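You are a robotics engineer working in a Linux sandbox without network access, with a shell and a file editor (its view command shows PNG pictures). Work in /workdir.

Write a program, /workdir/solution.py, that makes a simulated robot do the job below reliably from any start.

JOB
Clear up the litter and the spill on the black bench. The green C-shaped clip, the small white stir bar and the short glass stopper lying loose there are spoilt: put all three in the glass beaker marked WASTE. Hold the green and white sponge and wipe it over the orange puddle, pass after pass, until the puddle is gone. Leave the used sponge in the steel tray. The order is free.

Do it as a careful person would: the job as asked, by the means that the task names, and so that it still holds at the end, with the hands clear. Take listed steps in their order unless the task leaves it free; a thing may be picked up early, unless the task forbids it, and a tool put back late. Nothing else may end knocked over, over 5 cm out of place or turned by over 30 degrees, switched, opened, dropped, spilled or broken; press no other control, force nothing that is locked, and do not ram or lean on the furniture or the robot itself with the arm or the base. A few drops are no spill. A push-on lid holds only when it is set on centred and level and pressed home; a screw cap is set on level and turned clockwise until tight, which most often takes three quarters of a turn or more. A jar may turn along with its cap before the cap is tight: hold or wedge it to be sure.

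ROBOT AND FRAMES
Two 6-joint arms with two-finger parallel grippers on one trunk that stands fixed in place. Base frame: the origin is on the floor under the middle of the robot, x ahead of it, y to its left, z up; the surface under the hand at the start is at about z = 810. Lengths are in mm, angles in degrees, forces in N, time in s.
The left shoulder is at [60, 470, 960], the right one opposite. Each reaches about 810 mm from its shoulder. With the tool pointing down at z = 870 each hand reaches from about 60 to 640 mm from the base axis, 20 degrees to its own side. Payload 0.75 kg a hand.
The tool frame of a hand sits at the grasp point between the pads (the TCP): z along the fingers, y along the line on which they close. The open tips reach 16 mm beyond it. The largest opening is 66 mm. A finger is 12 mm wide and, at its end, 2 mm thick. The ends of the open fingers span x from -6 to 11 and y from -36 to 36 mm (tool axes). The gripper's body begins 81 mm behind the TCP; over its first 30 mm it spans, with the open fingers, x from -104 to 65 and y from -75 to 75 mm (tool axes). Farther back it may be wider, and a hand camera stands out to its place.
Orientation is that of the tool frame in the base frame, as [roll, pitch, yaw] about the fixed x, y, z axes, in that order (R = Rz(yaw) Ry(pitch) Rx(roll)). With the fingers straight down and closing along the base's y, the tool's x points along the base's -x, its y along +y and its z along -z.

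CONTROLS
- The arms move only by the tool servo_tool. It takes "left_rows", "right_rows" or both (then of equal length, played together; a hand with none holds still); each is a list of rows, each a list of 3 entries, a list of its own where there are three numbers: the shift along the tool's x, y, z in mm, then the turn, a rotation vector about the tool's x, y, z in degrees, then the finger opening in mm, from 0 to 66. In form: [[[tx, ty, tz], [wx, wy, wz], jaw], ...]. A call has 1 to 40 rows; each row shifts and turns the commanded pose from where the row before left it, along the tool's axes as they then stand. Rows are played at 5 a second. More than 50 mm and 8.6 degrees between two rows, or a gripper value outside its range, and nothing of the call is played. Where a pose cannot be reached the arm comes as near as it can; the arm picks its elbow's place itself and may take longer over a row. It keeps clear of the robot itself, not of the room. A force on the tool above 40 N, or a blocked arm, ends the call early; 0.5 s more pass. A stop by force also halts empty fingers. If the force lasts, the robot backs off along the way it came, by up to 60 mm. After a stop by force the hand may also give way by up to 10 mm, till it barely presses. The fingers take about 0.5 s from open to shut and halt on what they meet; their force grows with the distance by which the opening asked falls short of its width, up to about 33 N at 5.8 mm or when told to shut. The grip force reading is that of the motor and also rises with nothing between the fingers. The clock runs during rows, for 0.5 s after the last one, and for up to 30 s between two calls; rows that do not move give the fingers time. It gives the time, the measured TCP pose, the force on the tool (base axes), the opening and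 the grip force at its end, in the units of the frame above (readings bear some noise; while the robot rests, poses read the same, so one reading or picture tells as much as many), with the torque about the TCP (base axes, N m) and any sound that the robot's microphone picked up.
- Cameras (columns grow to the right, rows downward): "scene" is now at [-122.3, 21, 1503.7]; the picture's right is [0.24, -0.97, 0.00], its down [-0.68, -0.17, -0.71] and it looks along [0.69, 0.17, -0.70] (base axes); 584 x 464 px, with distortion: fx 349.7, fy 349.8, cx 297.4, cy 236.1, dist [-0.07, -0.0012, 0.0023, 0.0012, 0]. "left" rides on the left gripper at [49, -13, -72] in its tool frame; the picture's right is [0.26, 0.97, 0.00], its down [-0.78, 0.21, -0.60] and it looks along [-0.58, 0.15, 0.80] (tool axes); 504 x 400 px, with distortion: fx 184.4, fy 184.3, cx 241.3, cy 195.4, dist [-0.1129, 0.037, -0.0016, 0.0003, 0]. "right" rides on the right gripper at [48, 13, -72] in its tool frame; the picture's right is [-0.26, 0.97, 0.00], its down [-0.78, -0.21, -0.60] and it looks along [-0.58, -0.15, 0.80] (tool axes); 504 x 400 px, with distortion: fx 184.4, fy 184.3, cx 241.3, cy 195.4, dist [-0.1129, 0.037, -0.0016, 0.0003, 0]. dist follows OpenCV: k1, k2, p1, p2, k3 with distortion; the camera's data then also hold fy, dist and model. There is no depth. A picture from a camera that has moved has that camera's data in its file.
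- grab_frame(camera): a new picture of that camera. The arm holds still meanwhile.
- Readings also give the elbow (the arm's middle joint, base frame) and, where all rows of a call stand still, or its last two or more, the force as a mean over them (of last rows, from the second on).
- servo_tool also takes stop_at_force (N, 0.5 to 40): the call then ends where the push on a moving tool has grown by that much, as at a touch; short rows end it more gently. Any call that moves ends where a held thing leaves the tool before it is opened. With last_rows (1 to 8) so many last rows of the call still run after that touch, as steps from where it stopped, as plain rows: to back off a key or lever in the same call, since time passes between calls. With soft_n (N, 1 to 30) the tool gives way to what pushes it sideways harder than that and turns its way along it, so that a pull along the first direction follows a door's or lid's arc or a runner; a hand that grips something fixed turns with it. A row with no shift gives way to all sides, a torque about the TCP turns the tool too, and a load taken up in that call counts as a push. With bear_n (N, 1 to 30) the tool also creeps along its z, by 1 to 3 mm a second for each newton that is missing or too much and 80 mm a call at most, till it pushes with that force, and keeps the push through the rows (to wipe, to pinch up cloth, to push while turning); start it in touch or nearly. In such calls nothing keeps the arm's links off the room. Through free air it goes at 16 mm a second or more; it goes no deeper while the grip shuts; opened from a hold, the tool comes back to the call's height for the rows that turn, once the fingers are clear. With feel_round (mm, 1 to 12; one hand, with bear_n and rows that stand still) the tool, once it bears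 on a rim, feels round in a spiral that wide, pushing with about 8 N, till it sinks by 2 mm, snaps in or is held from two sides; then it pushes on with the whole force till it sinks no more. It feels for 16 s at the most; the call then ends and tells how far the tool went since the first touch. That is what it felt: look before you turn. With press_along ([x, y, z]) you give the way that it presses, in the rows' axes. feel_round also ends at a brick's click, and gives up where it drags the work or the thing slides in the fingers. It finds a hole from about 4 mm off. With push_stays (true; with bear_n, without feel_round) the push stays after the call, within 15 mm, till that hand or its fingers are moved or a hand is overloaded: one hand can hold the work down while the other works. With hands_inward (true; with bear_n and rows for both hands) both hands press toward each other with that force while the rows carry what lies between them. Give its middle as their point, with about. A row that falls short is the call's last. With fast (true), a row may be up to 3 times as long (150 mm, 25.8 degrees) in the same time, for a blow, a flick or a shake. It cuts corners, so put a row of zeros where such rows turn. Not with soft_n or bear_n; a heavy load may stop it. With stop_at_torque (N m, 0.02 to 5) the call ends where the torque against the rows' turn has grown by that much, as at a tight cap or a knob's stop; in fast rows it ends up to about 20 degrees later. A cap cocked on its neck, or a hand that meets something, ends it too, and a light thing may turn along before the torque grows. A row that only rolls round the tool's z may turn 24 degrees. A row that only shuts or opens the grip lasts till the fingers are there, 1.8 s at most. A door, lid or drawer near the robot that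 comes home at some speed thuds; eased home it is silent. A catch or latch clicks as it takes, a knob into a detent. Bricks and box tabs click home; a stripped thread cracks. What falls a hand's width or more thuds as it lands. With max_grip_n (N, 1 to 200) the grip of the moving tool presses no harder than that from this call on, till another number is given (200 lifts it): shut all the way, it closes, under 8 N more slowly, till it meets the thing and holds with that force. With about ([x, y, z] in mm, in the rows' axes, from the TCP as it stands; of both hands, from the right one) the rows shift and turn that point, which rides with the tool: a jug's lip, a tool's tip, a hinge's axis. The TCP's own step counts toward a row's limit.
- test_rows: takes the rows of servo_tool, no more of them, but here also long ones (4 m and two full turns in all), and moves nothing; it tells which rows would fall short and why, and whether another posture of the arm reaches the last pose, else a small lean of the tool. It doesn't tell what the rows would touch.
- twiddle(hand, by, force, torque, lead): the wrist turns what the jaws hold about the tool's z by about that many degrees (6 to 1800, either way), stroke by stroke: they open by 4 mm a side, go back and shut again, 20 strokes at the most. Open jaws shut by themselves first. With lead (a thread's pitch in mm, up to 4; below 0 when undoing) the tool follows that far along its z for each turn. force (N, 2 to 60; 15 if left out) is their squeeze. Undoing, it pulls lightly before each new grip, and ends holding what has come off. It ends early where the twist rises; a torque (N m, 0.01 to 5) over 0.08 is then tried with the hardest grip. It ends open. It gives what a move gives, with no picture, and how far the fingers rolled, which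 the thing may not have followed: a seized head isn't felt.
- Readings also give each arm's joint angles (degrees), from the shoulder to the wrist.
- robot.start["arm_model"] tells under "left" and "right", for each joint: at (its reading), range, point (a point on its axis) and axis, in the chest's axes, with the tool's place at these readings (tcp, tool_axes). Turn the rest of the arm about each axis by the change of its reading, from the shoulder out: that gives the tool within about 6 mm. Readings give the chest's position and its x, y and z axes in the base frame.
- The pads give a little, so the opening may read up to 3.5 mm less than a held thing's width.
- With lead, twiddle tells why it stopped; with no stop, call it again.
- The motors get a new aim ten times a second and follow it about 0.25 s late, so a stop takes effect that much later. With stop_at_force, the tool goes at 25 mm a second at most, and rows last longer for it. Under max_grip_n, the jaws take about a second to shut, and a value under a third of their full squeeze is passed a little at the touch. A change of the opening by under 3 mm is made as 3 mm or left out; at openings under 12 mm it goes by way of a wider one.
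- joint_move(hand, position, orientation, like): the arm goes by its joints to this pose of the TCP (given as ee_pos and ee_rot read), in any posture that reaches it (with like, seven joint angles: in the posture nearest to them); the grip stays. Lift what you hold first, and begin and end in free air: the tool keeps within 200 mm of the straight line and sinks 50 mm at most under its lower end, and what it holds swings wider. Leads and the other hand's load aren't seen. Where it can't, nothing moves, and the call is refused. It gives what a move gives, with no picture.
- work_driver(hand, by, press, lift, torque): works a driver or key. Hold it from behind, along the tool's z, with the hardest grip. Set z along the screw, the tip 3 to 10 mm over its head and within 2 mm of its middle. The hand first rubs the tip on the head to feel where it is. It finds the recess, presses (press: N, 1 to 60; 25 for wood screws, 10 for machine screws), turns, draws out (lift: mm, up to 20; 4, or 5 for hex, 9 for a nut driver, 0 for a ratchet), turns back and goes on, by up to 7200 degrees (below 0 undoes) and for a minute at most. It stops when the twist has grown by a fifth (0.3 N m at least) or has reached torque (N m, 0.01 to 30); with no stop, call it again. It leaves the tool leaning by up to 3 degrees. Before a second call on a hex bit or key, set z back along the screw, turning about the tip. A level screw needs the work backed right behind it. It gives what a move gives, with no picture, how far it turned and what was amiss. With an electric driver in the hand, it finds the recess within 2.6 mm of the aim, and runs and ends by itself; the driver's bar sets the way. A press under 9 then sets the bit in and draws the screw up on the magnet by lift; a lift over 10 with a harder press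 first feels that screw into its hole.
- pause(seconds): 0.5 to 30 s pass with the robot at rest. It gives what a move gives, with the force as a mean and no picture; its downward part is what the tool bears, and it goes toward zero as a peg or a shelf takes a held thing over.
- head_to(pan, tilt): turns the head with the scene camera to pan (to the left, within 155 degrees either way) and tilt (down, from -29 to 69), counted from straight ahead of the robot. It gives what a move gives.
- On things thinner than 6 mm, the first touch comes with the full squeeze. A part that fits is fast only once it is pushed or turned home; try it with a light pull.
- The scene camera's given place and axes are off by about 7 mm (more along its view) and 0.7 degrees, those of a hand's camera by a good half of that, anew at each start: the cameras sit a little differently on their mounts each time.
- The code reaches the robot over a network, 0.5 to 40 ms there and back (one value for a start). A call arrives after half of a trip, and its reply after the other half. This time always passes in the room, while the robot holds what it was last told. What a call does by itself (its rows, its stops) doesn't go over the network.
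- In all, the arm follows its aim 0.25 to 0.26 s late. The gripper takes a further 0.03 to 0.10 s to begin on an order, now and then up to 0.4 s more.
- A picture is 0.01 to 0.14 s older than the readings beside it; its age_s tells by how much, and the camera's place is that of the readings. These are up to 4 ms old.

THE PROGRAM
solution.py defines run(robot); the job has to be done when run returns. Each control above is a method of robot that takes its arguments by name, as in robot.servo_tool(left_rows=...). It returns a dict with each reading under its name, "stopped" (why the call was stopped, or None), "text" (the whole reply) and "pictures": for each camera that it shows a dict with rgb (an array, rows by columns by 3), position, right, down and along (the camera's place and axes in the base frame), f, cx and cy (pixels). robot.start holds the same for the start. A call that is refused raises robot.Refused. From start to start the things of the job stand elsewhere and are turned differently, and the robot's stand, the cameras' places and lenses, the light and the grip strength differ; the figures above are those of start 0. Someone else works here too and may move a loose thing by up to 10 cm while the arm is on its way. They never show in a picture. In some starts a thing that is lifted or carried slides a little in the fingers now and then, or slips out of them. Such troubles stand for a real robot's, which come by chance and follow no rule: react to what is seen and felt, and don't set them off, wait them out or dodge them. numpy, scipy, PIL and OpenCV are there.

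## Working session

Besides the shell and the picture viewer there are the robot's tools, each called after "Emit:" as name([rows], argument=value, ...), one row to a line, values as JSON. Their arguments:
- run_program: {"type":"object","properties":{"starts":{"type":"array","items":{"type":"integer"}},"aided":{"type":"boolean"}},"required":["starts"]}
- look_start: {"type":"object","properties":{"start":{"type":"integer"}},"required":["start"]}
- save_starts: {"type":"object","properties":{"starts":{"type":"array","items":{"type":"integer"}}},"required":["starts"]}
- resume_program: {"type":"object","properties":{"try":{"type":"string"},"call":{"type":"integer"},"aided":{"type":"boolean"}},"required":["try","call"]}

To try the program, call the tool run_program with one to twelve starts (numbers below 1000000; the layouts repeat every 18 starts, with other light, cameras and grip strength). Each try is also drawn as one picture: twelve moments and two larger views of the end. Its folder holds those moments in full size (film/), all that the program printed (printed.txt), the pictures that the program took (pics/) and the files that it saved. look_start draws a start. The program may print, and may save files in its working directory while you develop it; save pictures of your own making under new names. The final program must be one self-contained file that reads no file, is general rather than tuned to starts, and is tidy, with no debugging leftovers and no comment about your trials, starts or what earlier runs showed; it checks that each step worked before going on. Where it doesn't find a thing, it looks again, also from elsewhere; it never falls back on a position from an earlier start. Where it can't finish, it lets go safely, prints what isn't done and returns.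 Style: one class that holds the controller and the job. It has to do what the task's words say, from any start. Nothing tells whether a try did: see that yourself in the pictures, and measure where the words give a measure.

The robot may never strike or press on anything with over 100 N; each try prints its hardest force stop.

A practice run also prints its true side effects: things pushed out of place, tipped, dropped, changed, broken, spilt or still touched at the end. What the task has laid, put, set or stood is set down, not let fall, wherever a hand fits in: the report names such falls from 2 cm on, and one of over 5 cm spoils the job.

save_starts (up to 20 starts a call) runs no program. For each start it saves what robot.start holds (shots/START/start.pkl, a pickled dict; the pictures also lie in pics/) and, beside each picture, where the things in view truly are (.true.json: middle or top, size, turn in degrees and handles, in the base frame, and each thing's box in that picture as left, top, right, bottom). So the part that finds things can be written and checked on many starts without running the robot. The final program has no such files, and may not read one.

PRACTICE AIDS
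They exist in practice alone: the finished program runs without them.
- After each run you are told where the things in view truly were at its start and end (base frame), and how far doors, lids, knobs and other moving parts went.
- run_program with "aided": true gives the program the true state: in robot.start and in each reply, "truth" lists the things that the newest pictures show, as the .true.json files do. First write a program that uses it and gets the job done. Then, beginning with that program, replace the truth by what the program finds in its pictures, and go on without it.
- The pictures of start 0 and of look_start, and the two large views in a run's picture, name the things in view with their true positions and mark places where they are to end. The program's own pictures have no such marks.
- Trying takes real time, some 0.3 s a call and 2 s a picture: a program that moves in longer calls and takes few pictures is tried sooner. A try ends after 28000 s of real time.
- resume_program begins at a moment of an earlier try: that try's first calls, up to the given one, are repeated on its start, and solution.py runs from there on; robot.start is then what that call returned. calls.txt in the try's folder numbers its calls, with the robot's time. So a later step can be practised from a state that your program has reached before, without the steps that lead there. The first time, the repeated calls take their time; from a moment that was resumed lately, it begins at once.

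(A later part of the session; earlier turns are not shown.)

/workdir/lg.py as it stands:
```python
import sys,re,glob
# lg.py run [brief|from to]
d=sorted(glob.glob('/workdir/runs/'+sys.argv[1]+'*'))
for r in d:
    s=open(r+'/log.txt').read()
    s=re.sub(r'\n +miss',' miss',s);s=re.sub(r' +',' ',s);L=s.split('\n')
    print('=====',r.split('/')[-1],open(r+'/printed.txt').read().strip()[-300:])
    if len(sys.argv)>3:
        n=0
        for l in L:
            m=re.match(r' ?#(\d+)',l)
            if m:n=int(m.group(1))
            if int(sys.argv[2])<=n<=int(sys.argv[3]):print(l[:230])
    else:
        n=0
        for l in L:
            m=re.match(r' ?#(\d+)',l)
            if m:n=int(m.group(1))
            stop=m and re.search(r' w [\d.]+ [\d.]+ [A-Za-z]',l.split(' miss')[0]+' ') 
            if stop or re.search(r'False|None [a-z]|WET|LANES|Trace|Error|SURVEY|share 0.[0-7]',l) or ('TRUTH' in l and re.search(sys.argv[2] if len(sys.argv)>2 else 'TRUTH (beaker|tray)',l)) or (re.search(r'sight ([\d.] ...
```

Emit:
run_program(starts=[5,7,13,10,14,15,16,17], aided=true)

```text
start 5: the program ran to its end; ended at 262 s after 206 calls; force stops 0; side effects: none; picture: runs/011_start5/film.png
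truly, at the start (base frame, mm): joint clip middle [302.0, 129.0, 816.0], turned 57.0 degrees; waste beaker middle [424.0, 312.0, 863.0], turned -42.0 degrees; stir bar middle [367.0, 54.0, 814.0], turned 67.0 degrees; glass stopper middle [266.0, 71.0, 828.0], turned 35.0 degrees; sponge middle [276.0, 299.0, 826.0]; steel tray top [305.0, -150.0, 813.0], turned -90.0 degrees; steel tray middle [305.0, -150.0, 831.0], turned -90.0 degrees; calculator plus key middle [509.0, -14.0, 826.0], slid to -0.0 (shut 0.0, open 2.0); calculator equals key middle [513.0, 15.0, 826.0], slid to -0.0 (shut 0.0, open 2.0); calculator point key middle [517.0, 44.0, 826.0], slid to -0.0 (shut 0.0, open 2.0); calculator minus key middle [532.0, -17.0, 828.0], slid to -0.0 (shut 0.0, open 2.0); calculator 3 key middle [536.0, 12.0, 828.0], slid to -0.0 (shut 0.0, open 2.0); calculator 0 key middle [521.0, 73.0, 826.0], slid to -0.0 (shut 0.0, open 2.0); calculator 2 key middle [540.0, 41.0, 828.0], slid to -0.0 (shut 0.0, open 2.0); calculator times key middle [555.0, -20.0, 830.0], slid to -0.0 (shut 0.0, open 2.0); glass rod middle [520.0, -125.0, 813.0], turned -156.0 degrees
truly, at the end (base frame, mm): joint clip middle [438.0, 329.0, 828.0], turned 122.0 degrees; waste beaker middle [423.0, 312.0, 863.0], turned -41.0 degrees; glass stopper middle [423.0, 306.0, 832.0], turned 99.0 degrees; sponge middle [301.0, -135.0, 830.0]; steel tray top [305.0, -150.0, 813.0], turned -90.0 degrees; calculator 0 key middle [521.0, 73.0, 826.0], slid to -0.0 (shut 0.0, open 2.0); calculator 1 key middle [545.0, 70.0, 828.0], slid to -0.0 (shut 0.0, open 2.0); calculator point key middle [517.0, 44.0, 826.0], slid to -0.0 (shut 0.0, open 2.0); calculator 4 key middle [568.0, 67.0, 830.0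], slid to -0.0 (shut 0.0, open 2.0); calculator 2 key middle [540.0, 41.0, 828.0], slid to -0.0 (shut 0.0, open 2.0); calculator equals key middle [513.0, 15.0, 826.0], slid to -0.0 (shut 0.0, open 2.0); calculator 5 key middle [564.0, 38.0, 830.0], slid to -0.0 (shut 0.0, open 2.0); calculator 7 key middle [591.0, 64.0, 832.0], slid to -0.0 (shut 0.0, open 2.0); calculator 3 key middle [536.0, 12.0, 828.0], slid to -0.0 (shut 0.0, open 2.0); calculator plus key middle [509.0, -14.0, 826.0], slid to -0.0 (shut 0.0, open 2.0); calculator 8 key middle [587.0, 35.0, 832.0], slid to -0.0 (shut 0.0, open 2.0)
truly, parts that move: calculator plus key slides from 0 (shut) to 2 (open) mm: -0 at the start, -0 to -0 on the way, -0 at the end; calculator equals key slides from 0 (shut) to 2 (open) mm: -0 at the start, -0 to -0 on the way, -0 at the end; calculator point key slides from 0 (shut) to 2 (open) mm: -0 at the start, -0 to -0 on the way, -0 at the end; calculator minus key slides from 0 (shut) to 2 (open) mm: -0 at the start, -0 to -0 on the way, -0 at the end; calculator 3 key slides from 0 (shut) to 2 (open) mm: -0 at the start, -0 to -0 on the way, -0 at the end; calculator 0 key slides from 0 (shut) to 2 (open) mm: -0 at the start, -0 to -0 on the way, -0 at the end; calculator 2 key slides from 0 (shut) to 2 (open) mm: -0 at the start, -0 to -0 on the way, -0 at the end; calculator times key slides from 0 (shut) to 2 (open) mm: -0 at the start, -0 to -0 on the way, -0 at the end
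All done.

start 7: the program ran to its end; ended at 248 s after 204 calls; force stops 0; side effects: none; picture: runs/011_start7/film.png
truly, at the start (base frame, mm): joint clip middle [253.0, 229.0, 816.0], turned 1.0 degrees; waste beaker middle [497.0, 290.0, 863.0], turned 85.0 degrees; stir bar middle [307.0, 174.0, 814.0], turned 3.0 degrees; glass stopper middle [308.0, 2.0, 828.0], turned 132.0 degrees; sponge middle [301.0, 345.0, 826.0]; steel tray top [305.0, -150.0, 813.0], turned -90.0 degrees; drying frame middle [520.0, -722.0, 928.0], turned -90.0 degrees; calculator 0 key middle [521.0, 73.0, 826.0], slid to -0.0 (shut 0.0, open 2.0)
truly, at the end (base frame, mm): joint clip middle [474.0, 285.0, 828.0], turned 114.0 degrees; waste beaker middle [497.0, 290.0, 863.0], turned 85.0 degrees; stir bar middle [510.0, 275.0, 818.0], turned 137.0 degrees; glass stopper middle [508.0, 300.0, 827.0], turned 33.0 degrees; sponge middle [308.0, -149.0, 830.0]; steel tray top [305.0, -150.0, 813.0], turned -90.0 degrees; calculator 0 key middle [521.0, 73.0, 826.0], slid to -0.0 (shut 0.0, open 2.0); calculator 1 key middle [545.0, 70.0, 828.0], slid to -0.0 (shut 0.0, open 2.0); calculator point key middle [517.0, 44.0, 826.0], slid to -0.0 (shut 0.0, open 2.0); calculator 4 key middle [568.0, 67.0, 830.0], slid to -0.0 (shut 0.0, open 2.0); calculator 2 key middle [540.0, 41.0, 828.0], slid to -0.0 (shut 0.0, open 2.0); calculator equals key middle [513.0, 15.0, 826.0], slid to -0.0 (shut 0.0, open 2.0); calculator 7 key middle [591.0, 64.0, 832.0], slid to -0.0 (shut 0.0, open 2.0); calculator 5 key middle [564.0, 38.0, 830.0], slid to -0.0 (shut 0.0, open 2.0); calculator 3 key middle [536.0, 12.0, 828.0], slid to -0.0 (shut 0.0, open 2.0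); calculator 8 key middle [587.0, 35.0, 832.0], slid to -0.0 (shut 0.0, open 2.0)
truly, parts that move: calculator 0 key slides from 0 (shut) to 2 (open) mm: -0 at the start, -0 to -0 on the way, -0 at the end; calculator 1 key slides from 0 (shut) to 2 (open) mm: -0 at the start, -0 to -0 on the way, -0 at the end; calculator point key slides from 0 (shut) to 2 (open) mm: -0 at the start, -0 to -0 on the way, -0 at the end; calculator 4 key slides from 0 (shut) to 2 (open) mm: -0 at the start, -0 to -0 on the way, -0 at the end; calculator 2 key slides from 0 (shut) to 2 (open) mm: -0 at the start, -0 to -0 on the way, -0 at the end; calculator 7 key slides from 0 (shut) to 2 (open) mm: -0 at the start, -0 to -0 on the way, -0 at the end; calculator 5 key slides from 0 (shut) to 2 (open) mm: -0 at the start, -0 to -0 on the way, -0 at the end; calculator equals key slides from 0 (shut) to 2 (open) mm: -0 at the start, -0 to -0 on the way, -0 at the end
All done.

start 13: the program ran to its end; ended at 283 s after 227 calls; force stops 0; side effects: none; picture: runs/011_start13/film.png
truly, at the start (base frame, mm): joint clip middle [315.0, 107.0, 816.0], turned 94.0 degrees; waste beaker middle [494.0, 256.0, 863.0], turned 99.0 degrees; stir bar middle [405.0, 79.0, 814.0], turned 168.0 degrees; glass stopper middle [259.0, 77.0, 828.0], turned 91.0 degrees; sponge middle [294.0, 209.0, 826.0]; steel tray top [305.0, -150.0, 813.0], turned -90.0 degrees; steel tray middle [305.0, -150.0, 831.0], turned -90.0 degrees; record sheet middle [525.0, 525.0, 810.0], its own corners [[382.0, 638.0, 810.0], [371.0, 428.0, 810.0], [668.0, 412.0, 810.0], [679.0, 622.0, 810.0]], 100% lying open; calculator plus key middle [509.0, -14.0, 826.0], slid to -0.0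 (shut 0.0, open 2.0); calculator equals key middle [513.0, 15.0, 826.0], slid to -0.0 (shut 0.0, open 2.0); calculator point key middle [517.0, 44.0, 826.0], slid to -0.0 (shut 0.0, open 2.0); calculator minus key middle [532.0, -17.0, 828.0], slid to -0.0 (shut 0.0, open 2.0); crystallising dish middle [765.0, 467.0, 1156.0], turned -153.0 degrees; calculator 3 key middle [536.0, 12.0, 828.0], slid to -0.0 (shut 0.0, open 2.0); calculator 0 key middle [521.0, 73.0, 826.0], slid to -0.0 (shut 0.0, open 2.0); calculator 2 key middle [540.0, 41.0, 828.0], slid to -0.0 (shut 0.0, open 2.0)
truly, at the end (base frame, mm): joint clip middle [513.0, 241.0, 820.0], turned -95.0 degrees; waste beaker middle [498.0, 254.0, 863.0], turned 99.0 degrees; stir bar middle [481.0, 235.0, 818.0], turned -54.0 degrees; glass stopper middle [492.0, 265.0, 832.0], turned 139.0 degrees; sponge middle [304.0, -135.0, 830.0]; steel tray top [305.0, -150.0, 813.0], turned -90.0 degrees; calculator 0 key middle [521.0, 73.0, 826.0], slid to -0.0 (shut 0.0, open 2.0); calculator 1 key middle [545.0, 70.0, 828.0], slid to -0.0 (shut 0.0, open 2.0); calculator point key middle [517.0, 44.0, 826.0], slid to -0.0 (shut 0.0, open 2.0); calculator 4 key middle [568.0, 67.0, 830.0], slid to -0.0 (shut 0.0, open 2.0); calculator 2 key middle [540.0, 41.0, 828.0], slid to -0.0 (shut 0.0, open 2.0); calculator equals key middle [513.0, 15.0, 826.0], slid to -0.0 (shut 0.0, open 2.0); calculator 5 key middle [564.0, 38.0, 830.0], slid to -0.0 (shut 0.0, open 2.0); calculator 7 key middle [591.0, 63.0, 832.0], slid to -0.0 (shut 0.0, open 2.0); calculator 3 key middle [536.0, 12.0, 828.0], slid to -0.0 (shut 0.0, open 2.0); calculator plus key middle [509.0, -14.0, 826.0], slid to -0.0 (shut 0.0, open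 2.0)
truly, parts that move: calculator plus key slides from 0 (shut) to 2 (open) mm: -0 at the start, -0 to -0 on the way, -0 at the end; calculator equals key slides from 0 (shut) to 2 (open) mm: -0 at the start, -0 to -0 on the way, -0 at the end; calculator point key slides from 0 (shut) to 2 (open) mm: -0 at the start, -0 to -0 on the way, -0 at the end; calculator minus key slides from 0 (shut) to 2 (open) mm: -0 at the start, -0 to -0 on the way, -0 at the end; calculator 3 key slides from 0 (shut) to 2 (open) mm: -0 at the start, -0 to -0 on the way, -0 at the end; calculator 0 key slides from 0 (shut) to 2 (open) mm: -0 at the start, -0 to -0 on the way, -0 at the end; calculator 2 key slides from 0 (shut) to 2 (open) mm: -0 at the start, -0 to -0 on the way, -0 at the end; calculator 1 key slides from 0 (shut) to 2 (open) mm: -0 at the start, -0 to -0 on the way, -0 at the end
All done.

start 10: the program ran to its end; ended at 279 s after 226 calls; force stops 0; side effects: sponge tipped; picture: runs/011_start10/film.png
truly, at the start (base frame, mm): joint clip middle [268.0, 251.0, 816.0], turned -167.0 degrees; waste beaker middle [560.0, 305.0, 863.0], turned 52.0 degrees; stir bar middle [347.0, 69.0, 814.0], turned 31.0 degrees; glass stopper middle [253.0, 183.0, 828.0], turned 180.0 degrees; sponge middle [336.0, 375.0, 826.0]; steel tray top [305.0, -100.0, 813.0], turned -90.0 degrees; drying frame middle [520.0, -672.0, 928.0], turned -90.0 degrees; record sheet middle [525.0, 575.0, 810.0], its own corners [[382.0, 688.0, 810.0], [371.0, 478.0, 810.0], [668.0, 462.0, 810.0], [679.0, 672.0, 810.0]], 100% lying open
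truly, at the end (base frame, mm): joint clip middle [568.0, 291.0, 828.0], turned -24.0 degrees; waste beaker middle [558.0, 306.0, 863.0], turned 53.0 degrees; stir bar middle [535.0, 300.0, 818.0], turned 120.0 degrees; glass stopper middle [558.0, 319.0, 828.0], turned -116.0 degrees; sponge middle [308.0, -92.0, 846.0]; steel tray top [305.0, -100.0, 813.0], turned -90.0 degrees; calculator 0 key middle [521.0, 123.0, 826.0], slid to -0.0 (shut 0.0, open 2.0); calculator point key middle [517.0, 94.0, 826.0], slid to -0.0 (shut 0.0, open 2.0); calculator equals key middle [513.0, 65.0, 826.0], slid to -0.0 (shut 0.0, open 2.0); steel tray middle [305.0, -100.0, 831.0], turned -90.0 degrees; calculator plus key middle [509.0, 36.0, 826.0], slid to -0.0 (shut 0.0, open 2.0); calculator 1 key middle [545.0, 120.0, 828.0], slid to -0.0 (shut 0.0, open 2.0); calculator 2 key middle [540.0, 91.0, 828.0], slid to -0.0 (shut 0.0, open 2.0); drying frame middle [520.0, -672.0, 928.0], turned -90.0 degrees; calculator 3 key middle [536.0, 62.0, 828.0], slid to -0.0 (shut 0.0, open 2.0); calculator minus key middle [532.0, 33.0, 828.0], slid to -0.0 (shut 0.0, open 2.0)
truly, parts that move: calculator 0 key slides from 0 (shut) to 2 (open) mm: -0 at the start, -0 to -0 on the way, -0 at the end; calculator 1 key slides from 0 (shut) to 2 (open) mm: -0 at the start, -0 to -0 on the way, -0 at the end; calculator point key slides from 0 (shut) to 2 (open) mm: -0 at the start, -0 to -0 on the way, -0 at the end; calculator 4 key slides from 0 (shut) to 2 (open) mm: -0 at the start, -0 to -0 on the way, -0 at the end; calculator 2 key slides from 0 (shut) to 2 (open) mm: -0 at the start, -0 to -0 on the way, -0 at the end; calculator 7 key slides from 0 (shut) to 2 (open) mm: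 -0 at the start, -0 to -0 on the way, -0 at the end; calculator equals key slides from 0 (shut) to 2 (open) mm: -0 at the start, -0 to -0 on the way, -0 at the end; calculator 5 key slides from 0 (shut) to 2 (open) mm: -0 at the start, -0 to -0 on the way, -0 at the end
Not done: the sponge is not in the tray

start 14: the program ran to its end; ended at 248 s after 202 calls; force stops 0; side effects: none; picture: runs/011_start14/film.png
truly, at the start (base frame, mm): joint clip middle [278.0, 258.0, 816.0], turned 111.0 degrees; waste beaker middle [480.0, 337.0, 863.0], turned 31.0 degrees; stir bar middle [273.0, 178.0, 814.0], turned -22.0 degrees; glass stopper middle [425.0, 69.0, 828.0], turned 150.0 degrees; sponge middle [341.0, 342.0, 826.0]; steel tray top [305.0, -100.0, 813.0], turned -90.0 degrees; drying frame middle [520.0, -672.0, 928.0], turned -90.0 degrees; calculator 0 key middle [521.0, 123.0, 826.0], slid to -0.0 (shut 0.0, open 2.0); calculator 1 key middle [545.0, 120.0, 828.0], slid to -0.0 (shut 0.0, open 2.0); calculator point key middle [517.0, 94.0, 826.0], slid to -0.0 (shut 0.0, open 2.0)
truly, at the end (base frame, mm): joint clip middle [491.0, 324.0, 828.0], turned -121.0 degrees; waste beaker middle [480.0, 337.0, 863.0], turned 31.0 degrees; stir bar middle [489.0, 354.0, 818.0], turned 122.0 degrees; glass stopper middle [467.0, 337.0, 827.0], turned 13.0 degrees; sponge middle [318.0, -88.0, 830.0]; steel tray top [305.0, -100.0, 813.0], turned -90.0 degrees; calculator 0 key middle [521.0, 123.0, 826.0], slid to -0.0 (shut 0.0, open 2.0); calculator point key middle [517.0, 94.0, 826.0], slid to -0.0 (shut 0.0, open 2.0); calculator 1 key middle [545.0, 120.0, 828.0], slid to -0.0 (shut 0.0, open 2.0); calculator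 2 key middle [540.0, 91.0, 828.0], slid to -0.0 (shut 0.0, open 2.0); calculator 4 key middle [568.0, 117.0, 830.0], slid to -0.0 (shut 0.0, open 2.0); calculator equals key middle [513.0, 65.0, 826.0], slid to -0.0 (shut 0.0, open 2.0); calculator 5 key middle [564.0, 88.0, 830.0], slid to -0.0 (shut 0.0, open 2.0); calculator 3 key middle [536.0, 62.0, 828.0], slid to -0.0 (shut 0.0, open 2.0); calculator 7 key middle [591.0, 114.0, 832.0], slid to -0.0 (shut 0.0, open 2.0); calculator plus key middle [509.0, 36.0, 826.0], slid to -0.0 (shut 0.0, open 2.0)
truly, parts that move: calculator 0 key slides from 0 (shut) to 2 (open) mm: -0 at the start, -0 to -0 on the way, -0 at the end; calculator 1 key slides from 0 (shut) to 2 (open) mm: -0 at the start, -0 to -0 on the way, -0 at the end; calculator point key slides from 0 (shut) to 2 (open) mm: -0 at the start, -0 to -0 on the way, -0 at the end; calculator 4 key slides from 0 (shut) to 2 (open) mm: -0 at the start, -0 to -0 on the way, -0 at the end; calculator 2 key slides from 0 (shut) to 2 (open) mm: -0 at the start, -0 to -0 on the way, -0 at the end; calculator 7 key slides from 0 (shut) to 2 (open) mm: -0 at the start, -0 to -0 on the way, -0 at the end; calculator equals key slides from 0 (shut) to 2 (open) mm: -0 at the start, -0 to -0 on the way, -0 at the end; calculator 5 key slides from 0 (shut) to 2 (open) mm: -0 at the start, -0 to -0 on the way, -0 at the end
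All done.

start 15: the program ran to its end; ended at 334 s after 262 calls; force stops 0; side effects: none; picture: runs/011_start15/film.png
truly, at the start (base frame, mm): joint clip middle [288.0, 101.0, 816.0], turned 158.0 degrees; waste beaker middle [591.0, 349.0, 863.0], turned 6.0 degrees; stir bar middle [377.0, 23.0, 814.0], turned -90.0 degrees; glass stopper middle [395.0, 81.0, 828.0], turned 37.0 degrees; sponge middle [293.0, 267.0, 826.0]; steel tray top [305.0, -150.0, 813.0], turned -90.0 degrees; drying frame middle [520.0, -722.0, 928.0], turned -90.0 degrees; calculator 0 key middle [521.0, 73.0, 826.0], slid to -0.0 (shut 0.0, open 2.0); calculator 1 key middle [545.0, 70.0, 828.0], slid to -0.0 (shut 0.0, open 2.0); calculator point key middle [517.0, 44.0, 826.0], slid to -0.0 (shut 0.0, open 2.0); calculator 2 key middle [540.0, 41.0, 828.0], slid to -0.0 (shut 0.0, open 2.0); calculator 4 key middle [568.0, 67.0, 830.0], slid to -0.0 (shut 0.0, open 2.0); calculator equals key middle [513.0, 15.0, 826.0], slid to -0.0 (shut 0.0, open 2.0); calculator 5 key middle [564.0, 38.0, 830.0], slid to -0.0 (shut 0.0, open 2.0); calculator 3 key middle [536.0, 12.0, 828.0], slid to -0.0 (shut 0.0, open 2.0); calculator 7 key middle [591.0, 64.0, 832.0], slid to -0.0 (shut 0.0, open 2.0)
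truly, at the end (base frame, mm): joint clip middle [598.0, 343.0, 828.0], turned 86.0 degrees; waste beaker middle [592.0, 349.0, 863.0], turned 6.0 degrees; glass stopper middle [575.0, 345.0, 832.0], turned 21.0 degrees; sponge middle [301.0, -132.0, 830.0]; steel tray top [305.0, -150.0, 813.0], turned -90.0 degrees; calculator 0 key middle [521.0, 73.0, 826.0], slid to -0.0 (shut 0.0, open 2.0); calculator 1 key middle [545.0, 70.0, 828.0], slid to -0.0 (shut 0.0, open 2.0); calculator point key middle [517.0, 44.0, 826.0], slid to -0.0 (shut 0.0, open 2.0); calculator 4 key middle [568.0, 67.0, 830.0], slid to -0.0 (shut 0.0, open 2.0); calculator 2 key middle [540.0, 41.0, 828.0], slid to -0.0 (shut 0.0, open 2.0); calculator equals key middle [513.0, 15.0, 826.0], slid to -0.0 (shut 0.0, open 2.0); calculator 5 key middle [564.0, 38.0, 830.0], slid to -0.0 (shut 0.0, open 2.0); calculator 7 key middle [591.0, 64.0, 832.0], slid to -0.0 (shut 0.0, open 2.0); calculator 3 key middle [536.0, 12.0, 828.0], slid to -0.0 (shut 0.0, open 2.0); calculator plus key middle [509.0, -14.0, 826.0], slid to -0.0 (shut 0.0, open 2.0); calculator 8 key middle [587.0, 35.0, 832.0], slid to -0.0 (shut 0.0, open 2.0)
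truly, parts that move: calculator 0 key slides from 0 (shut) to 2 (open) mm: -0 at the start, -0 to -0 on the way, -0 at the end; calculator 1 key slides from 0 (shut) to 2 (open) mm: -0 at the start, -0 to -0 on the way, -0 at the end; calculator point key slides from 0 (shut) to 2 (open) mm: -0 at the start, -0 to -0 on the way, -0 at the end; calculator 2 key slides from 0 (shut) to 2 (open) mm: -0 at the start, -0 to -0 on the way, -0 at the end; calculator 4 key slides from 0 (shut) to 2 (open) mm: -0 at the start, -0 to -0 on the way, -0 at the end; calculator equals key slides from 0 (shut) to 2 (open) mm: -0 at the start, -0 to -0 on the way, -0 at the end; calculator 5 key slides from 0 (shut) to 2 (open) mm: -0 at the start, -0 to -0 on the way, -0 at the end; calculator 3 key slides from 0 (shut) to 2 (open) mm: -0 at the start, -0 to -0 on the way, -0 at the end
All done.

start 16: the program ran to its end; ended at 267 s after 218 calls; force stops 0; side effects: none; picture: runs/011_start16/film.png
truly, at the start (base frame, mm): joint clip middle [324.0, 237.0, 816.0], turned -160.0 degrees; waste beaker middle [579.0, 238.0, 863.0], turned 1.0 degrees; stir bar middle [417.0, 29.0, 814.0], turned 134.0 degrees; glass stopper middle [322.0, 11.0, 828.0], turned 58.0 degrees; sponge middle [418.0, 298.0, 826.0]; steel tray top [305.0, -150.0, 813.0], turned -90.0 degrees; drying frame middle [520.0, -722.0, 928.0], turned -90.0 degrees; calculator 0 key middle [521.0, 73.0, 826.0], slid to -0.0 (shut 0.0, open 2.0); calculator 1 key middle [545.0, 70.0, 828.0], slid to -0.0 (shut 0.0, open 2.0); calculator point key middle [517.0, 44.0, 826.0], slid to -0.0 (shut 0.0, open 2.0); calculator 2 key middle [540.0, 41.0, 828.0], slid to -0.0 (shut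 0.0, open 2.0); calculator 4 key middle [568.0, 67.0, 830.0], slid to -0.0 (shut 0.0, open 2.0); calculator equals key middle [513.0, 15.0, 826.0], slid to -0.0 (shut 0.0, open 2.0); calculator 5 key middle [564.0, 38.0, 830.0], slid to -0.0 (shut 0.0, open 2.0); calculator 7 key middle [591.0, 64.0, 832.0], slid to -0.0 (shut 0.0, open 2.0); calculator 3 key middle [536.0, 12.0, 828.0], slid to -0.0 (shut 0.0, open 2.0)
truly, at the end (base frame, mm): joint clip middle [582.0, 236.0, 853.0], turned 152.0 degrees; waste beaker middle [579.0, 238.0, 863.0], turned 1.0 degrees; glass stopper middle [584.0, 236.0, 832.0], turned 94.0 degrees; sponge middle [304.0, -142.0, 830.0]; steel tray top [305.0, -150.0, 813.0], turned -90.0 degrees; calculator 0 key middle [521.0, 73.0, 826.0], slid to -0.0 (shut 0.0, open 2.0); calculator 1 key middle [545.0, 70.0, 828.0], slid to -0.0 (shut 0.0, open 2.0); calculator point key middle [517.0, 44.0, 826.0], slid to -0.0 (shut 0.0, open 2.0); calculator 4 key middle [568.0, 67.0, 830.0], slid to -0.0 (shut 0.0, open 2.0); calculator 2 key middle [540.0, 41.0, 828.0], slid to -0.0 (shut 0.0, open 2.0); calculator equals key middle [513.0, 15.0, 826.0], slid to -0.0 (shut 0.0, open 2.0); calculator 7 key middle [591.0, 64.0, 832.0], slid to -0.0 (shut 0.0, open 2.0); calculator 5 key middle [564.0, 38.0, 830.0], slid to -0.0 (shut 0.0, open 2.0); calculator 3 key middle [536.0, 12.0, 828.0], slid to -0.0 (shut 0.0, open 2.0); calculator 8 key middle [587.0, 35.0, 832.0], slid to -0.0 (shut 0.0, open 2.0); calculator plus key middle [509.0, -14.0, 826.0], slid to -0.0 (shut 0.0, open 2.0)
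truly, parts that move: calculator 0 key slides from 0 (shut) to 2 (open) mm: -0 at the start, -0 to -0 on the way, -0 at the end; calculator 1 key slides from 0 (shut) to 2 (open) mm: -0 at the start, -0 to -0 on the way, -0 at the end; calculator point key slides from 0 (shut) to 2 (open) mm: -0 at the start, -0 to -0 on the way, -0 at the end; calculator 2 key slides from 0 (shut) to 2 (open) mm: -0 at the start, -0 to -0 on the way, -0 at the end; calculator 4 key slides from 0 (shut) to 2 (open) mm: -0 at the start, -0 to -0 on the way, -0 at the end; calculator equals key slides from 0 (shut) to 2 (open) mm: -0 at the start, -0 to -0 on the way, -0 at the end; calculator 5 key slides from 0 (shut) to 2 (open) mm: -0 at the start, -0 to -0 on the way, -0 at the end; calculator 7 key slides from 0 (shut) to 2 (open) mm: -0 at the start, -0 to -0 on the way, -0 at the end
All done.

start 17: the program ran to its end; ended at 306 s after 230 calls; force stops 0; side effects: none; picture: runs/011_start17/film.png
truly, at the start (base frame, mm): joint clip middle [267.0, 120.0, 816.0], turned 157.0 degrees; waste beaker middle [485.0, 392.0, 863.0], turned -98.0 degrees; stir bar middle [426.0, 35.0, 814.0], turned -133.0 degrees; glass stopper middle [277.0, 52.0, 828.0], turned 98.0 degrees; sponge middle [288.0, 400.0, 826.0]; steel tray top [305.0, -100.0, 813.0], turned -90.0 degrees; drying frame middle [520.0, -672.0, 928.0], turned -90.0 degrees; record sheet middle [525.0, 575.0, 810.0], its own corners [[382.0, 688.0, 810.0], [371.0, 478.0, 810.0], [668.0, 462.0, 810.0], [679.0, 672.0, 810.0]], 100% lying open; crystallising dish middle [765.0, 518.0, 1156.0], turned -153.0 degrees; wide-mouth bottle middle [740.0, 410.0, 917.0], turned -130.0 degrees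; dropping bottle middle [793.0, 598.0, 1182.0], turned -139.0 degrees
truly, at the end (base frame, mm): joint clip middle [495.0, 373.0, 820.0], turned -95.0 degrees; waste beaker middle [486.0, 391.0, 863.0], turned -97.0 degrees; stir bar middle [494.0, 379.0, 830.0], turned 18.0 degrees; glass stopper middle [485.0, 404.0, 832.0], turned 112.0 degrees; sponge middle [303.0, -85.0, 830.0]; steel tray top [305.0, -100.0, 813.0], turned -90.0 degrees; calculator 0 key middle [521.0, 123.0, 826.0], slid to -0.0 (shut 0.0, open 2.0); calculator point key middle [517.0, 94.0, 826.0], slid to -0.0 (shut 0.0, open 2.0); calculator 1 key middle [545.0, 120.0, 828.0], slid to -0.0 (shut 0.0, open 2.0); calculator 2 key middle [540.0, 91.0, 828.0], slid to -0.0 (shut 0.0, open 2.0); calculator 4 key middle [568.0, 117.0, 830.0], slid to -0.0 (shut 0.0, open 2.0); calculator equals key middle [513.0, 65.0, 826.0], slid to -0.0 (shut 0.0, open 2.0); calculator 5 key middle [564.0, 88.0, 830.0], slid to -0.0 (shut 0.0, open 2.0); calculator 3 key middle [536.0, 62.0, 828.0], slid to -0.0 (shut 0.0, open 2.0); calculator 7 key middle [591.0, 114.0, 832.0], slid to -0.0 (shut 0.0, open 2.0); calculator plus key middle [509.0, 36.0, 826.0], slid to -0.0 (shut 0.0, open 2.0)
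truly, parts that move: calculator 0 key slides from 0 (shut) to 2 (open) mm: -0 at the start, -0 to -0 on the way, -0 at the end; calculator 1 key slides from 0 (shut) to 2 (open) mm: -0 at the start, -0 to -0 on the way, -0 at the end; calculator point key slides from 0 (shut) to 2 (open) mm: -0 at the start, -0 to -0 on the way, -0 at the end; calculator 4 key slides from 0 (shut) to 2 (open) mm: -0 at the start, -0 to -0 on the way, -0 at the end; calculator 2 key slides from 0 (shut) to 2 (open) mm: -0 at the start, -0 to -0 on the way, -0 at the end; calculator 7 key slides from 0 (shut) to 2 (open) mm: -0 at the start, -0 to -0 on the way, -0 at the end; calculator equals key slides from 0 (shut) to 2 (open) mm: -0 at the start, -0 to -0 on the way, -0 at the end; calculator 5 key slides from 0 (shut) to 2 (open) mm: -0 at the start, -0 to -0 on the way, -0 at the end
All done.
```

```bash
cd /workdir && python3 lg.py 011 NONE | cut -c1-150 | grep -v "^[0-9]* SURVEY \['stopper', 'clip'"; cat > sp.py <<'E'
import pickle,glob,sys,re,numpy as np
from final import *
np.set_printoptions(suppress=True,linewidth=220,precision=1)
for r in sorted(sum([glob.glob('runs/%s*'%a) for a in sys.argv[1:]],[])):
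    L=pickle.load(open(r+'/log.pkl','rb'));txt=open(r+'/log.txt').read()
    for m in re.finditer(r"> pick \['sponge'\](.*?)< pick (\w+)",txt,re.S):
        ns=[int(x) for x in re.findall(r'#(\d+) t',m.group(1))];last=[int(x) for x in re.findall(r'#(\d+) pic',m.group(1))][-1]
        out=[];c0=None
        for n in [x for x in ns if x>last]+[ns[-1]+1,ns[-1]+2]:
            c=L[n][2];t=[t for t in c.get('truth',[]) if t['name']=='sponge']
            if not t or 'left_ee_pos' not in c: continue
            t=t[0];c0=np.array(t['centre']) if c0 is None else c0
            d=np.array(t['centre'])-c0
            if n<=ns[-1]: out.append('%.0f/%.0f'%(np.hypot(*d[:2]),d[2]))
        print(r[5:],m.group(2),ns[0],ns[-1],' '.join(out),'w',L[ns[-1]][2]['left_width'],c['left_width'])
E
python3 sp.py 011
```

```text
===== 011_start10 Not done: the sponge is not in the tray
121 SURVEY ['sponge', 'tray', 'beaker', 'puddle'] views 4 rays 44
147  WET 7771.5 [396.5 210.4]
147  LANES [16, 9, 14] [0, 0, 0] lean 16
193  WET 0.0 
226 SURVEY ['sponge', 'tray'] views 9 rays 51
===== 011_start13 All done.
109 SURVEY ['sponge', 'tray', 'beaker', 'puddle'] views 4 rays 37
137  WET 7557.75 [408.7 163.8]
137  LANES [10, 10, 8] [30, 30, 30] lean 28
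185  WET 299.25 [411.9 211.1]
185  LANES [8] [0] lean 28
204  WET 0.0 
227 SURVEY ['sponge', 'tray'] views 4 rays 44
===== 011_start14 All done.
107 SURVEY ['sponge', 'tray', 'beaker', 'puddle'] views 4 rays 39
135  WET 7314.75 [397.9 215.6]
135  LANES [12, 10, 10] [30, 30, 30] lean 16
181  WET 0.0 
202 SURVEY ['sponge', 'tray'] views 4 rays 46
===== 011_start15 All done.
99  #99 t126 14 [ 588.6 351.3 1017.9] F [ 6.3 -1.2 3.2] w 0.0 0.1 stopped in row 14 (left hand): the held thing left the tool; the commanded pose is n
100 < drop_in_beaker False
113 SURVEY ['stir bar', 'beaker'] views 6 rays 41
161 SURVEY ['sponge', 'tray', 'beaker', 'puddle'] views 9 rays 53
192  WET 7614.0 [408.7 164.3]
192  LANES [16, 9, 11] [0, 0, 0] lean 28
241  WET 0.0 
262 SURVEY ['sponge', 'tray'] views 4 rays 55
===== 011_start16 All done.
48  sight 19.2 clip [314.4 219.6] grain 0.8 yaw -157 grown 0.8 misfit 0.26 merit 0.94 whole 1 ERR [-5.6 18.6]
53  sight 49.2 clip [308.8 170.7] grain 1.2 yaw -156 grown 1.1 misfit 0.26 merit 0.97 whole 1 ERR [-7.2 1.7]
121 SURVEY ['sponge', 'tray', 'beaker', 'puddle'] views 4 rays 45
147  WET 7301.25 [398.5 168.9]
147  LANES [16, 11, 11] [0, 0, 0] lean 28
196  WET 0.0 
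218 SURVEY ['sponge', 'tray'] views 4 rays 53
===== 011_start17 All done.
59  sight None clip [260.4 119. ] grain 0.8 yaw 159 grown 0.9 misfit 0.19 merit 0.96 whole 1 ERR [-52.6 -36. ]
59 < pick False
78 SURVEY ['clip', 'beaker'] views 8 rays 41
141 SURVEY ['sponge', 'tray', 'beaker', 'puddle'] views 4 rays 57
168  WET 7524.0 [397.2 216. ]
168  LANES [17, 10, 13] [0, 0, 0] lean 16
209  WET 0.0 
230 SURVEY ['sponge', 'tray'] views 4 rays 60
===== 011_start5 All done.
108 SURVEY ['sponge', 'tray', 'beaker', 'puddle'] views 4 rays 37
137  WET 7445.25 [404.5 168.7]
137  LANES [14, 10, 8] [61, 61, 61] lean 28
184  WET 0.0 
188  sight None tray [ 305.8 -150.7] grain 2.6 yaw 90 grown 0.1 misfit 1.20 merit 0.40 whole 0 ERR [ 0.8 -0.7]
206 SURVEY ['sponge', 'tray'] views 4 rays 41
===== 011_start7 All done.
17  sight 5.2 stopper [303.7 -3.7] grain 1.2 yaw 101 grown 1.0 misfit 0.24 merit 0.96 whole 1 ERR [-4.3 -5.7]
108 SURVEY ['sponge', 'tray', 'beaker', 'puddle'] views 4 rays 40
136  WET 7629.75 [404.7 165.6]
136  LANES [13, 11, 14] [0, 0, 0] lean 32
184  WET 0.0 
204 SURVEY ['sponge', 'tray'] views 4 rays 46
011_start10 True 122 143 0/0 0/0 0/0 0/0 0/0 0/0 0/0 2/0 7/0 10/0 12/0 14/1 6/18 15/17 15/17 w 20.2 20.2
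011_start13 True 110 133 0/0 0/0 0/0 0/0 0/0 0/0 0/0 1/0 8/0 10/0 10/1 15/0 14/0 15/1 15/1 15/1 15/1 w 31.3 29.6
011_start14 True 108 131 0/0 0/0 0/0 0/0 0/0 0/0 0/0 0/0 7/0 11/0 11/0 14/0 11/0 13/0 14/0 14/1 14/1 w 30.9 28.9
011_start15 True 162 188 0/0 0/0 0/0 0/0 0/0 0/0 0/0 3/0 9/1 9/0 10/1 15/0 15/0 15/0 15/0 15/0 14/1 14/1 14/1 14/1 w 30.9 28.9
011_start16 True 122 143 0/0 0/0 0/0 0/0 0/0 0/0 0/0 2/0 7/0 10/0 12/0 15/0 15/0 15/1 15/1 w 30.7 32.2
011_start17 True 142 164 0/0 0/0 0/0 0/0 0/0 0/0 0/0 3/0 9/0 10/0 11/0 13/0 16/3 17/2 17/2 17/2 w 31.0 30.1
011_start5 True 109 133 0/0 0/0 0/0 0/0 0/0 0/0 0/0 2/0 10/1 9/2 11/1 11/1 16/0 16/0 15/1 15/1 15/1 15/1 w 31.6 30.5
011_start7 True 109 132 0/0 0/0 0/0 0/0 0/0 0/0 0/0 2/0 7/0 10/0 12/0 13/0 15/0 15/0 14/1 15/1 15/1 w 31.8 30.1
```

```bash
cd /workdir && python3 lg.py 011_start10 124 146 | cut -c1-150; python3 lg.py 011_start17 155 165 | cut -c1-150; python3 lg.py 011_start15 94 135 | cut -c1-170 | grep -v "pic left"
```

```text
===== 011_start10 Not done: the sponge is not in the tray
 #124 pic left
 sight 0.4 sponge [328.8 370. ] grain 1.3 yaw -179 grown 0.4 misfit 0.32 merit 0.48 whole 0 ERR [-7.2 -5. ]
 #125 t153 3 [335.8 374.3 906.8] F [ 1.4 -0.4 8. ] w 65.6 0.0 miss [3.5 0.6 0.5] tip z 77.6 reach 270
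 #126 pic left
 sight 0.1 sponge [328.9 370. ] grain 0.9 yaw -179 grown -0.1 misfit 0.31 merit 0.98 whole 1 ERR [-7.1 -5. ]
 #127 t154 2 [335.2 371. 874.7] F [ 2.5 -0.4 7.2] w 65.6 0.1 miss [ 1.3 -0.1 0.5] tip z 45.9 reach 256
 #128 pic left
 sight 0.7 sponge [328.4 369.9] grain 0.7 yaw -179 grown -0.4 misfit 0.35 merit 0.95 whole 1 ERR [-7.6 -5.1]
 #129 t155 3 [330.5 363.8 887.7] F [-7.8 7.4 -1.3] w 65.6 0.1 miss [ 6.4 -4.5 1.5] tip z 58.9 reach 284
 #130 t156 2 [334.4 361.4 886.2] F [-9.3 5.7 0.6] w 65.6 0.0 miss [ 2. -0. 0.7] tip z 57.4 reach 284
 #131 t157 2 [337.6 357.3 884.4] F [-2.4 0.9 3.5] w 65.6 0.0 miss [3.6 2.2 0.6] tip z 55.6 reach 284
 #132 t158 2 [336.4 358.6 881.7] F [ 1. -2.2 6.8] w 65.6 0.1 miss [1.8 1.5 0.4] tip z 52.9 reach 282
 #133 t159 2 [334.9 359.4 880.5] F [ 1.6 -0.8 5.8] w 65.6 0.0 miss [0.1 0.3 0.2] tip z 51.8 reach 281
 #134 t160 2 [334.8 358.8 869.8] F [ 1.5 -2. 6.1] w 65.6 0.1 miss [0.5 0.8 0.3] tip z 41.3 reach 279
 #135 t161 2 [334.5 360.1 859.5] F [ 3.6 -2. 4.7] w 65.6 0.1 miss [ 1.2 -0.3 0.4] tip z 31.1 reach 275
 #136 t162 2 [333.8 365.8 856.3] F [ 5.6 -5.7 0.7] w 65.6 0.2 miss [ 0.9 -2.4 0.4] tip z 28.0 reach 270
 TRUTH sponge [336. 377. 826.] -> [337. 382. 826.] tilt None
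 #137 t163 2 [333.5 371.2 854.4] F [ 8.6 -7.9 -2.7] w 65.6 0.0 miss [ 1.1 -3.3 0.7] tip z 26.1 reach 267
 TRUTH sponge [337. 382. 826.] -> [338. 385. 826.] tilt None
 #138 t164 2 [334.7 373.9 852.8] F [ 8.4 -7.7 -3.8] w 65.6 0.1 miss [0.4 0.1 0.1] tip z 24.5 reach 265
 #139 t165 2 [336.3 376. 851.1] F [ 5. -5.3 1.2] w 65.6 0.7 miss [2.4 3.4 0.6] tip z 22.8 reach 263
 #140 t166 2 [334.4 381.6 841.1] F [ 8.7 -7.3 -0.7] w 65.6 0.3 miss [ 1. -1.7 0.5] tip z 12.7 reach 247
 TRUTH sponge [339. 389. 827.] -> [339. 380. 844.] tilt None
 #141 t166 2 [332.3 383.6 836.6] F [11.2 -4.6 -4.2] w 65.6 0.0 miss [ 1. -1.6 0.4] tip z 8.4 reach 237
 TRUTH sponge [339. 380. 844.] -> [337. 390. 843.] tilt None
 #142 t170 3 [331. 383.6 836.4] F [ 6. -2.4 -2.1] w 20.2 10.5 
 #143 t171 3 [331. 383.7 836.5] F [ 5.4 -1.9 -2. ] w 20.2 11.1 
< pick True
> wipe []
 TRUTH sponge [337. 390. 843.] -> [333. 389. 919.] tilt None
 #144 t173 5 [326.9 385.9 913.1] F [ 0.3 -1.3 -9.3] w 20.2 10.2 miss [ 5. -4.1 1.1] tip z 84.1 reach 266
 TRUTH sponge [333. 389. 919.] -> [ 338. 388. 1008.] tilt None
 #145 t174 4 [ 332.6 387. 1002.9] F [ 0.3 -1. -9.1] w 20.2 10.0 miss [ 1.5 -1.6 0.5] tip z 173.4 reach 325
 TRUTH sponge [ 338. 388. 1008.] -> [ 425. 218. 1034.] tilt None
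 #146 t176 8 [ 419.7 219.2 1028.2] F [-10.8 9.1 -5.9] w 20.2 10.3 miss [3.9 9.8 1.4] tip z 199.8 reach 453
===== 011_start17 All done.
 #155 t204 2 [297.2 402.6 856.6] F [ 3. -0.7 7.4] w 65.7 0.0 miss [ 0.3 -0.1 0.1] tip z 31.3 reach 285
 TRUTH sponge [288. 400. 826.] -> [285. 400. 826.] tilt None
 #156 t205 2 [290.4 402.9 852.7] F [ 6.7 -0.7 0.6] w 66.0 0.1 miss [ 0.4 -2.8 0.6] tip z 27.6 reach 279
 TRUTH sponge [285. 400. 826.] -> [279. 398. 826.] tilt None
 #157 t206 2 [284.5 402.8 851.8] F [13.5 0. -6.1] w 65.7 0.1 miss [ 1.3 -2.7 0.9] tip z 26.8 reach 275
 #158 t207 2 [282.4 403.1 849.6] F [14.3 0.6 -3.8] w 66.0 0.0 miss [0.7 0. 0.4] tip z 24.5 reach 270
 #159 t208 2 [280.3 401.3 845.9] F [12.3 -0.4 -0.9] w 66.0 0.3 miss [1.8 1.3 0.7] tip z 20.7 reach 264
 #160 t209 2 [276.3 402.7 840. ] F [13.3 1. -1.2] w 66.0 0.0 miss [ 1. -0.6 0.4] tip z 13.9 reach 239
 TRUTH sponge [275. 397. 826.] -> [272. 399. 829.] tilt None
 #161 t210 2 [272.4 404.5 835.5] F [14.1 1.3 -5.1] w 66.0 0.1 miss [ 1.7 -1.2 0.8] tip z 8.8 reach 218
 #162 t213 3 [272.1 403.8 835.5] F [ 6.9 -1.3 -0.4] w 35.3 8.6 
 #163 t215 3 [271.9 404. 835.4] F [ 4.5 -2. -0.5] w 31.6 10.6 
 #164 t216 3 [272.1 403.7 835.6] F [ 5.5 -0.9 -0.8] w 31.0 10.8 
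< pick True
> wipe []
 TRUTH sponge [271. 398. 828.] -> [267. 401. 902.] tilt None
 #165 t217 5 [267.5 403.7 911.8] F [ 0.6 -1.4 -10.2] w 30.1 11.1 miss [ 5.5 -3.9 1.1] tip z 84.9 reach 248
 TRUTH sponge [267. 401. 902.] -> [273. 399. 992.] tilt None
===== 011_start15 All done.
 #94 t115 2 [378.8 26.9 830.3] F [ 2.7 -4.1 5.2] w 27.9 0.2 miss [0.9 0.1 0.2] tip z 2.3 reach 543
 #95 t118 3 [378.8 27.5 828.6] F [-5.2 7.1 4. ] w 6.5 28.7 
 #96 t119 3 [378.8 27.4 828.6] F [-6.4 6.1 4.2] w 6.5 27.9 
< pick True
> drop_in_beaker []
 TRUTH stir bar [376. 23. 814.] -> [375. 26. 867.] tilt 22
 #97 t120 5 [377.9 30.1 882.6] F [ 3. -3.9 -7.5] w 6.5 28.7 miss [ 3.5 -26.1 2.7] tip z 54.4 reach 559
 TRUTH stir bar [375. 26. 867.] -> [376. 23. 988.] tilt 29
 #98 t122 5 [ 377.2 29.9 1002.8] F [ 1.3 -0.2 -8.1] w 6.5 28.1 miss [0.5 1.1 0.8] tip z 176.1 reach 561
 TRUTH stir bar [376. 23. 988.] -> [420. 388. 814.] tilt 109
 TRUTH beaker [592. 349. 863.] -> [ 880. 249. 1167.] tilt 0
 #99 t126 14 [ 588.6 351.3 1017.9] F [ 6.3 -1.2 3.2] w 0.0 0.1 stopped in row 14 (left hand): the held thing left the tool; the commanded pose is now the measured one mis
 TRUTH beaker [ 880. 249. 1167.] -> [592. 349. 863.] tilt 0
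 #100 t126 2 [ 590. 350.7 1005.8] F [ 8.5 -1.2 6.5] w 0.0 0.0 miss [0.3 4.9 0.6] tip z 179.9 reach 554
< drop_in_beaker False
> let_go []
 #101 t128 3 [ 590. 350.6 1005.6] F [-3.3 1. 0.4] w 13.9 0.1 
< let_go None
 #102 t130 9 [ 299.6 451.9 1073.5] F [12.1 -2.2 4.8] w 66.0 0.1 miss [ 6. -1.8 1.1] tip z 248.2 reach 401
 #103 pic scene
 #104 t132 8 [ 369.4 223. 1061.6] F [-11.3 10. -8. ] w 66.0 0.1 miss [6.6 0.2 1. ] tip z 235.2 reach 501
 #106 t134 8 [ 393.3 183.2 1002.7] F [-11.7 12.4 -3.8] w 66.0 0.0 miss [1.7 0.9 0.6] tip z 175.9 reach 510
 #108 t138 16 [ 399. 221.3 1009.9] F [ 13.7 -10.2 2.2] w 66.0 0.1 miss [ 6. -11.9 1.4] tip z 183.1 reach 498
 #110 t144 15 [ 326.2 28. 1013.3] F [-12.4 20.4 -7.4] w 66.0 0.1 miss [ 2.2 11.4 1.6] tip z 186.4 reach 565
 #112 t147 9 [302.3 341.5 998.3] F [11.2 -6.2 2.1] w 66.0 0.0 miss [ 8. -2.3 1.1] tip z 172.7 reach 372
SURVEY ['stir bar', 'beaker'] views 6 rays 41 errors [ 0.6 0.4 -0.4 -1.1 -1.6 -3.2 0. 0.2 0.1 0.8 0.1 -0.1 -0.2 -0. -0.1 2.2 -0.6 -3.7]
 stir bar [428. 386.4] grain 1.7 yaw 158 grown 1.0 misfit 0.33 merit 0.74 whole 1 ERR [ 8. -1.6]
 sponge [299. 266.5] grain 1.6 yaw 85 grown 0.4 misfit 0.42 merit 0.94 whole 1 ERR [ 6. -0.5]
 puddle [409.7 164.5] grain 1.5 yaw 0 grown 0.0 misfit 0.00 merit 0.97 whole 1 
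 beaker [597.8 346.7] grain 2.5 yaw 0 grown -0.2 misfit 0.46 merit 0.11 whole 0 ERR [ 5.8 -2.3]
 tray [ 307.6 -153.5] grain 2.5 yaw 90 grown 1.9 misfit 1.11 merit 0.86 whole 1 ERR [ 2.6 -3.5]
> pick ['stir bar']
 #114 t151 5 [ 418.5 391.2 1004.4] F [-13. 2.5 -5.9] w 29.9 0.1 miss [6.5 2.8 0.3] tip z 177.8 reach 446
 #115 t152 3 [424.7 386.6 949.3] F [1.8 0.8 6.8] w 26.9 0.1 miss [1.6 4.6 0.4] tip z 122.6 reach 424
 sight 0.9 stir bar [426.3 386.6] grain 1.2 yaw 159 grown 0.6 misfit 0.26 merit 0.85 whole 1 ERR [ 6.3 -1.4]
 #117 t154 3 [425.2 385.4 880.5] F [ 1.6 -2.3 6.4] w 26.9 0.2 miss [3.7 0.4 0.6] tip z 53.4 reach 398
 sight 0.4 stir bar [426.7 386.4] grain 0.8 yaw 158 grown 0.5 misfit 0.23 merit 0.88 whole 1 ERR [ 6.7 -1.6]
 #119 t155 2 [421.5 387.6 848.4] F [ 2.4 -1.6 6.3] w 26.9 0.0 miss [ 1.5 -0.7 0.1] tip z 21.3 reach 387
 sight 0.3 stir bar [426.4 386.3] grain 0.6 yaw 158 grown 0.4 misfit 0.18 merit 0.89 whole 1 ERR [ 6.4 -1.7]
 #121 t156 2 [422. 388.4 843.9] F [-1. -0.7 6.1] w 26.9 0.1 miss [ 1. -1.2 0.3] tip z 16.8 reach 387
 #122 t157 2 [422.7 388.5 841.6] F [-3.4 1.5 5. ] w 26.9 0.1 miss [ 0.7 -0.5 0.3] tip z 14.5 reach 387
 #123 t158 2 [424.1 388. 840. ] F [ 1.9 -0.8 5.7] w 26.9 0.0 miss [1.5 0.4 0.4] tip z 12.9 reach 386
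 #124 t158 2 [422.9 388.1 838.6] F [0.8 0.1 6. ] w 26.9 0.1 miss [ 0.4 -0.1 0.2] tip z 11.4 reach 386
 #125 t159 2 [422.2 387.9 832.2] F [2.7 0.5 6.3] w 26.9 0.0 miss [0.5 0.4 0.2] tip z 5.0 reach 384
 #126 t160 2 [422.1 387.8 829.2] F [-0.8 0.6 6. ] w 26.9 0.1 miss [ 0.7 -1.2 0.2] tip z 2.0 reach 384
 #127 t161 2 [422.4 388.1 827.6] F [-2. 1.4 6. ] w 26.9 0.2 miss [ 0.5 -0.8 0.2] tip z 0.4 reach 384
 #128 t164 3 [422.8 387.3 827.5] F [1.9 0.3 5.6] w 6.5 26.3 
 #129 t165 3 [422.8 387.3 827.5] F [1.4 0. 5.7] w 6.5 26.3 
< pick True
> drop_in_beaker []
 TRUTH stir bar [420. 387. 814.] -> [415. 388. 879.] tilt 109
 #130 t166 5 [417.7 388.1 892.4] F [-0.6 -0.4 -9.3] w 6.5 26.4 miss [ 5.7 -15. 2.4] tip z 65.3 reach 403
 TRUTH stir bar [415. 388. 879.] -> [420. 388. 990.] tilt 110
 #131 t167 4 [ 422.6 387.9 1003.5] F [ 0.7 0.8 -8.7] w 6.5 26.5 miss [1.4 1.8 0.7] tip z 176.8 reach 449
 TRUTH stir bar [420. 388. 990.] -> [ 588. 346. 1005.] tilt 109
 TRUTH beaker [592. 349. 863.] -> [ 880. 249. 1167.] tilt 0
 #132 t169 6 [ 587.7 347.9 1017.5] F [-22.3 5.8 -7.6] w 6.5 26.1 miss [ 3. 16.1 1.7] tip z 191.1 reach 554
 TRUTH beaker [ 880. 249. 1167.] -> [592. 349. 863.] tilt 0
 TRUTH stir bar [ 588. 346. 1005.] -> [591. 346. 993.] tilt 109
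 #133 t170 2 [ 590.2 348.1 1005.3] F [-3. 0. 3.5] w 6.5 26.2 miss [2.6 3.8 0.6] tip z 178.8 reach 554
 sight 0.1 beaker [596.5 346.8] grain 0.9 yaw 0 grown 0.4 misfit 0.78 merit 0.73 whole 1 ERR [ 4.5 -2.2]
 TRUTH stir bar [591. 346. 993.] -> [591. 349. 954.] tilt 108
 #135 t171 2 [590.7 351. 967.3] F [ 2.1 -1.6 6. ] w 6.5 26.1 miss [1.1 0.6 0.5] tip z 140.6 reach 540
```

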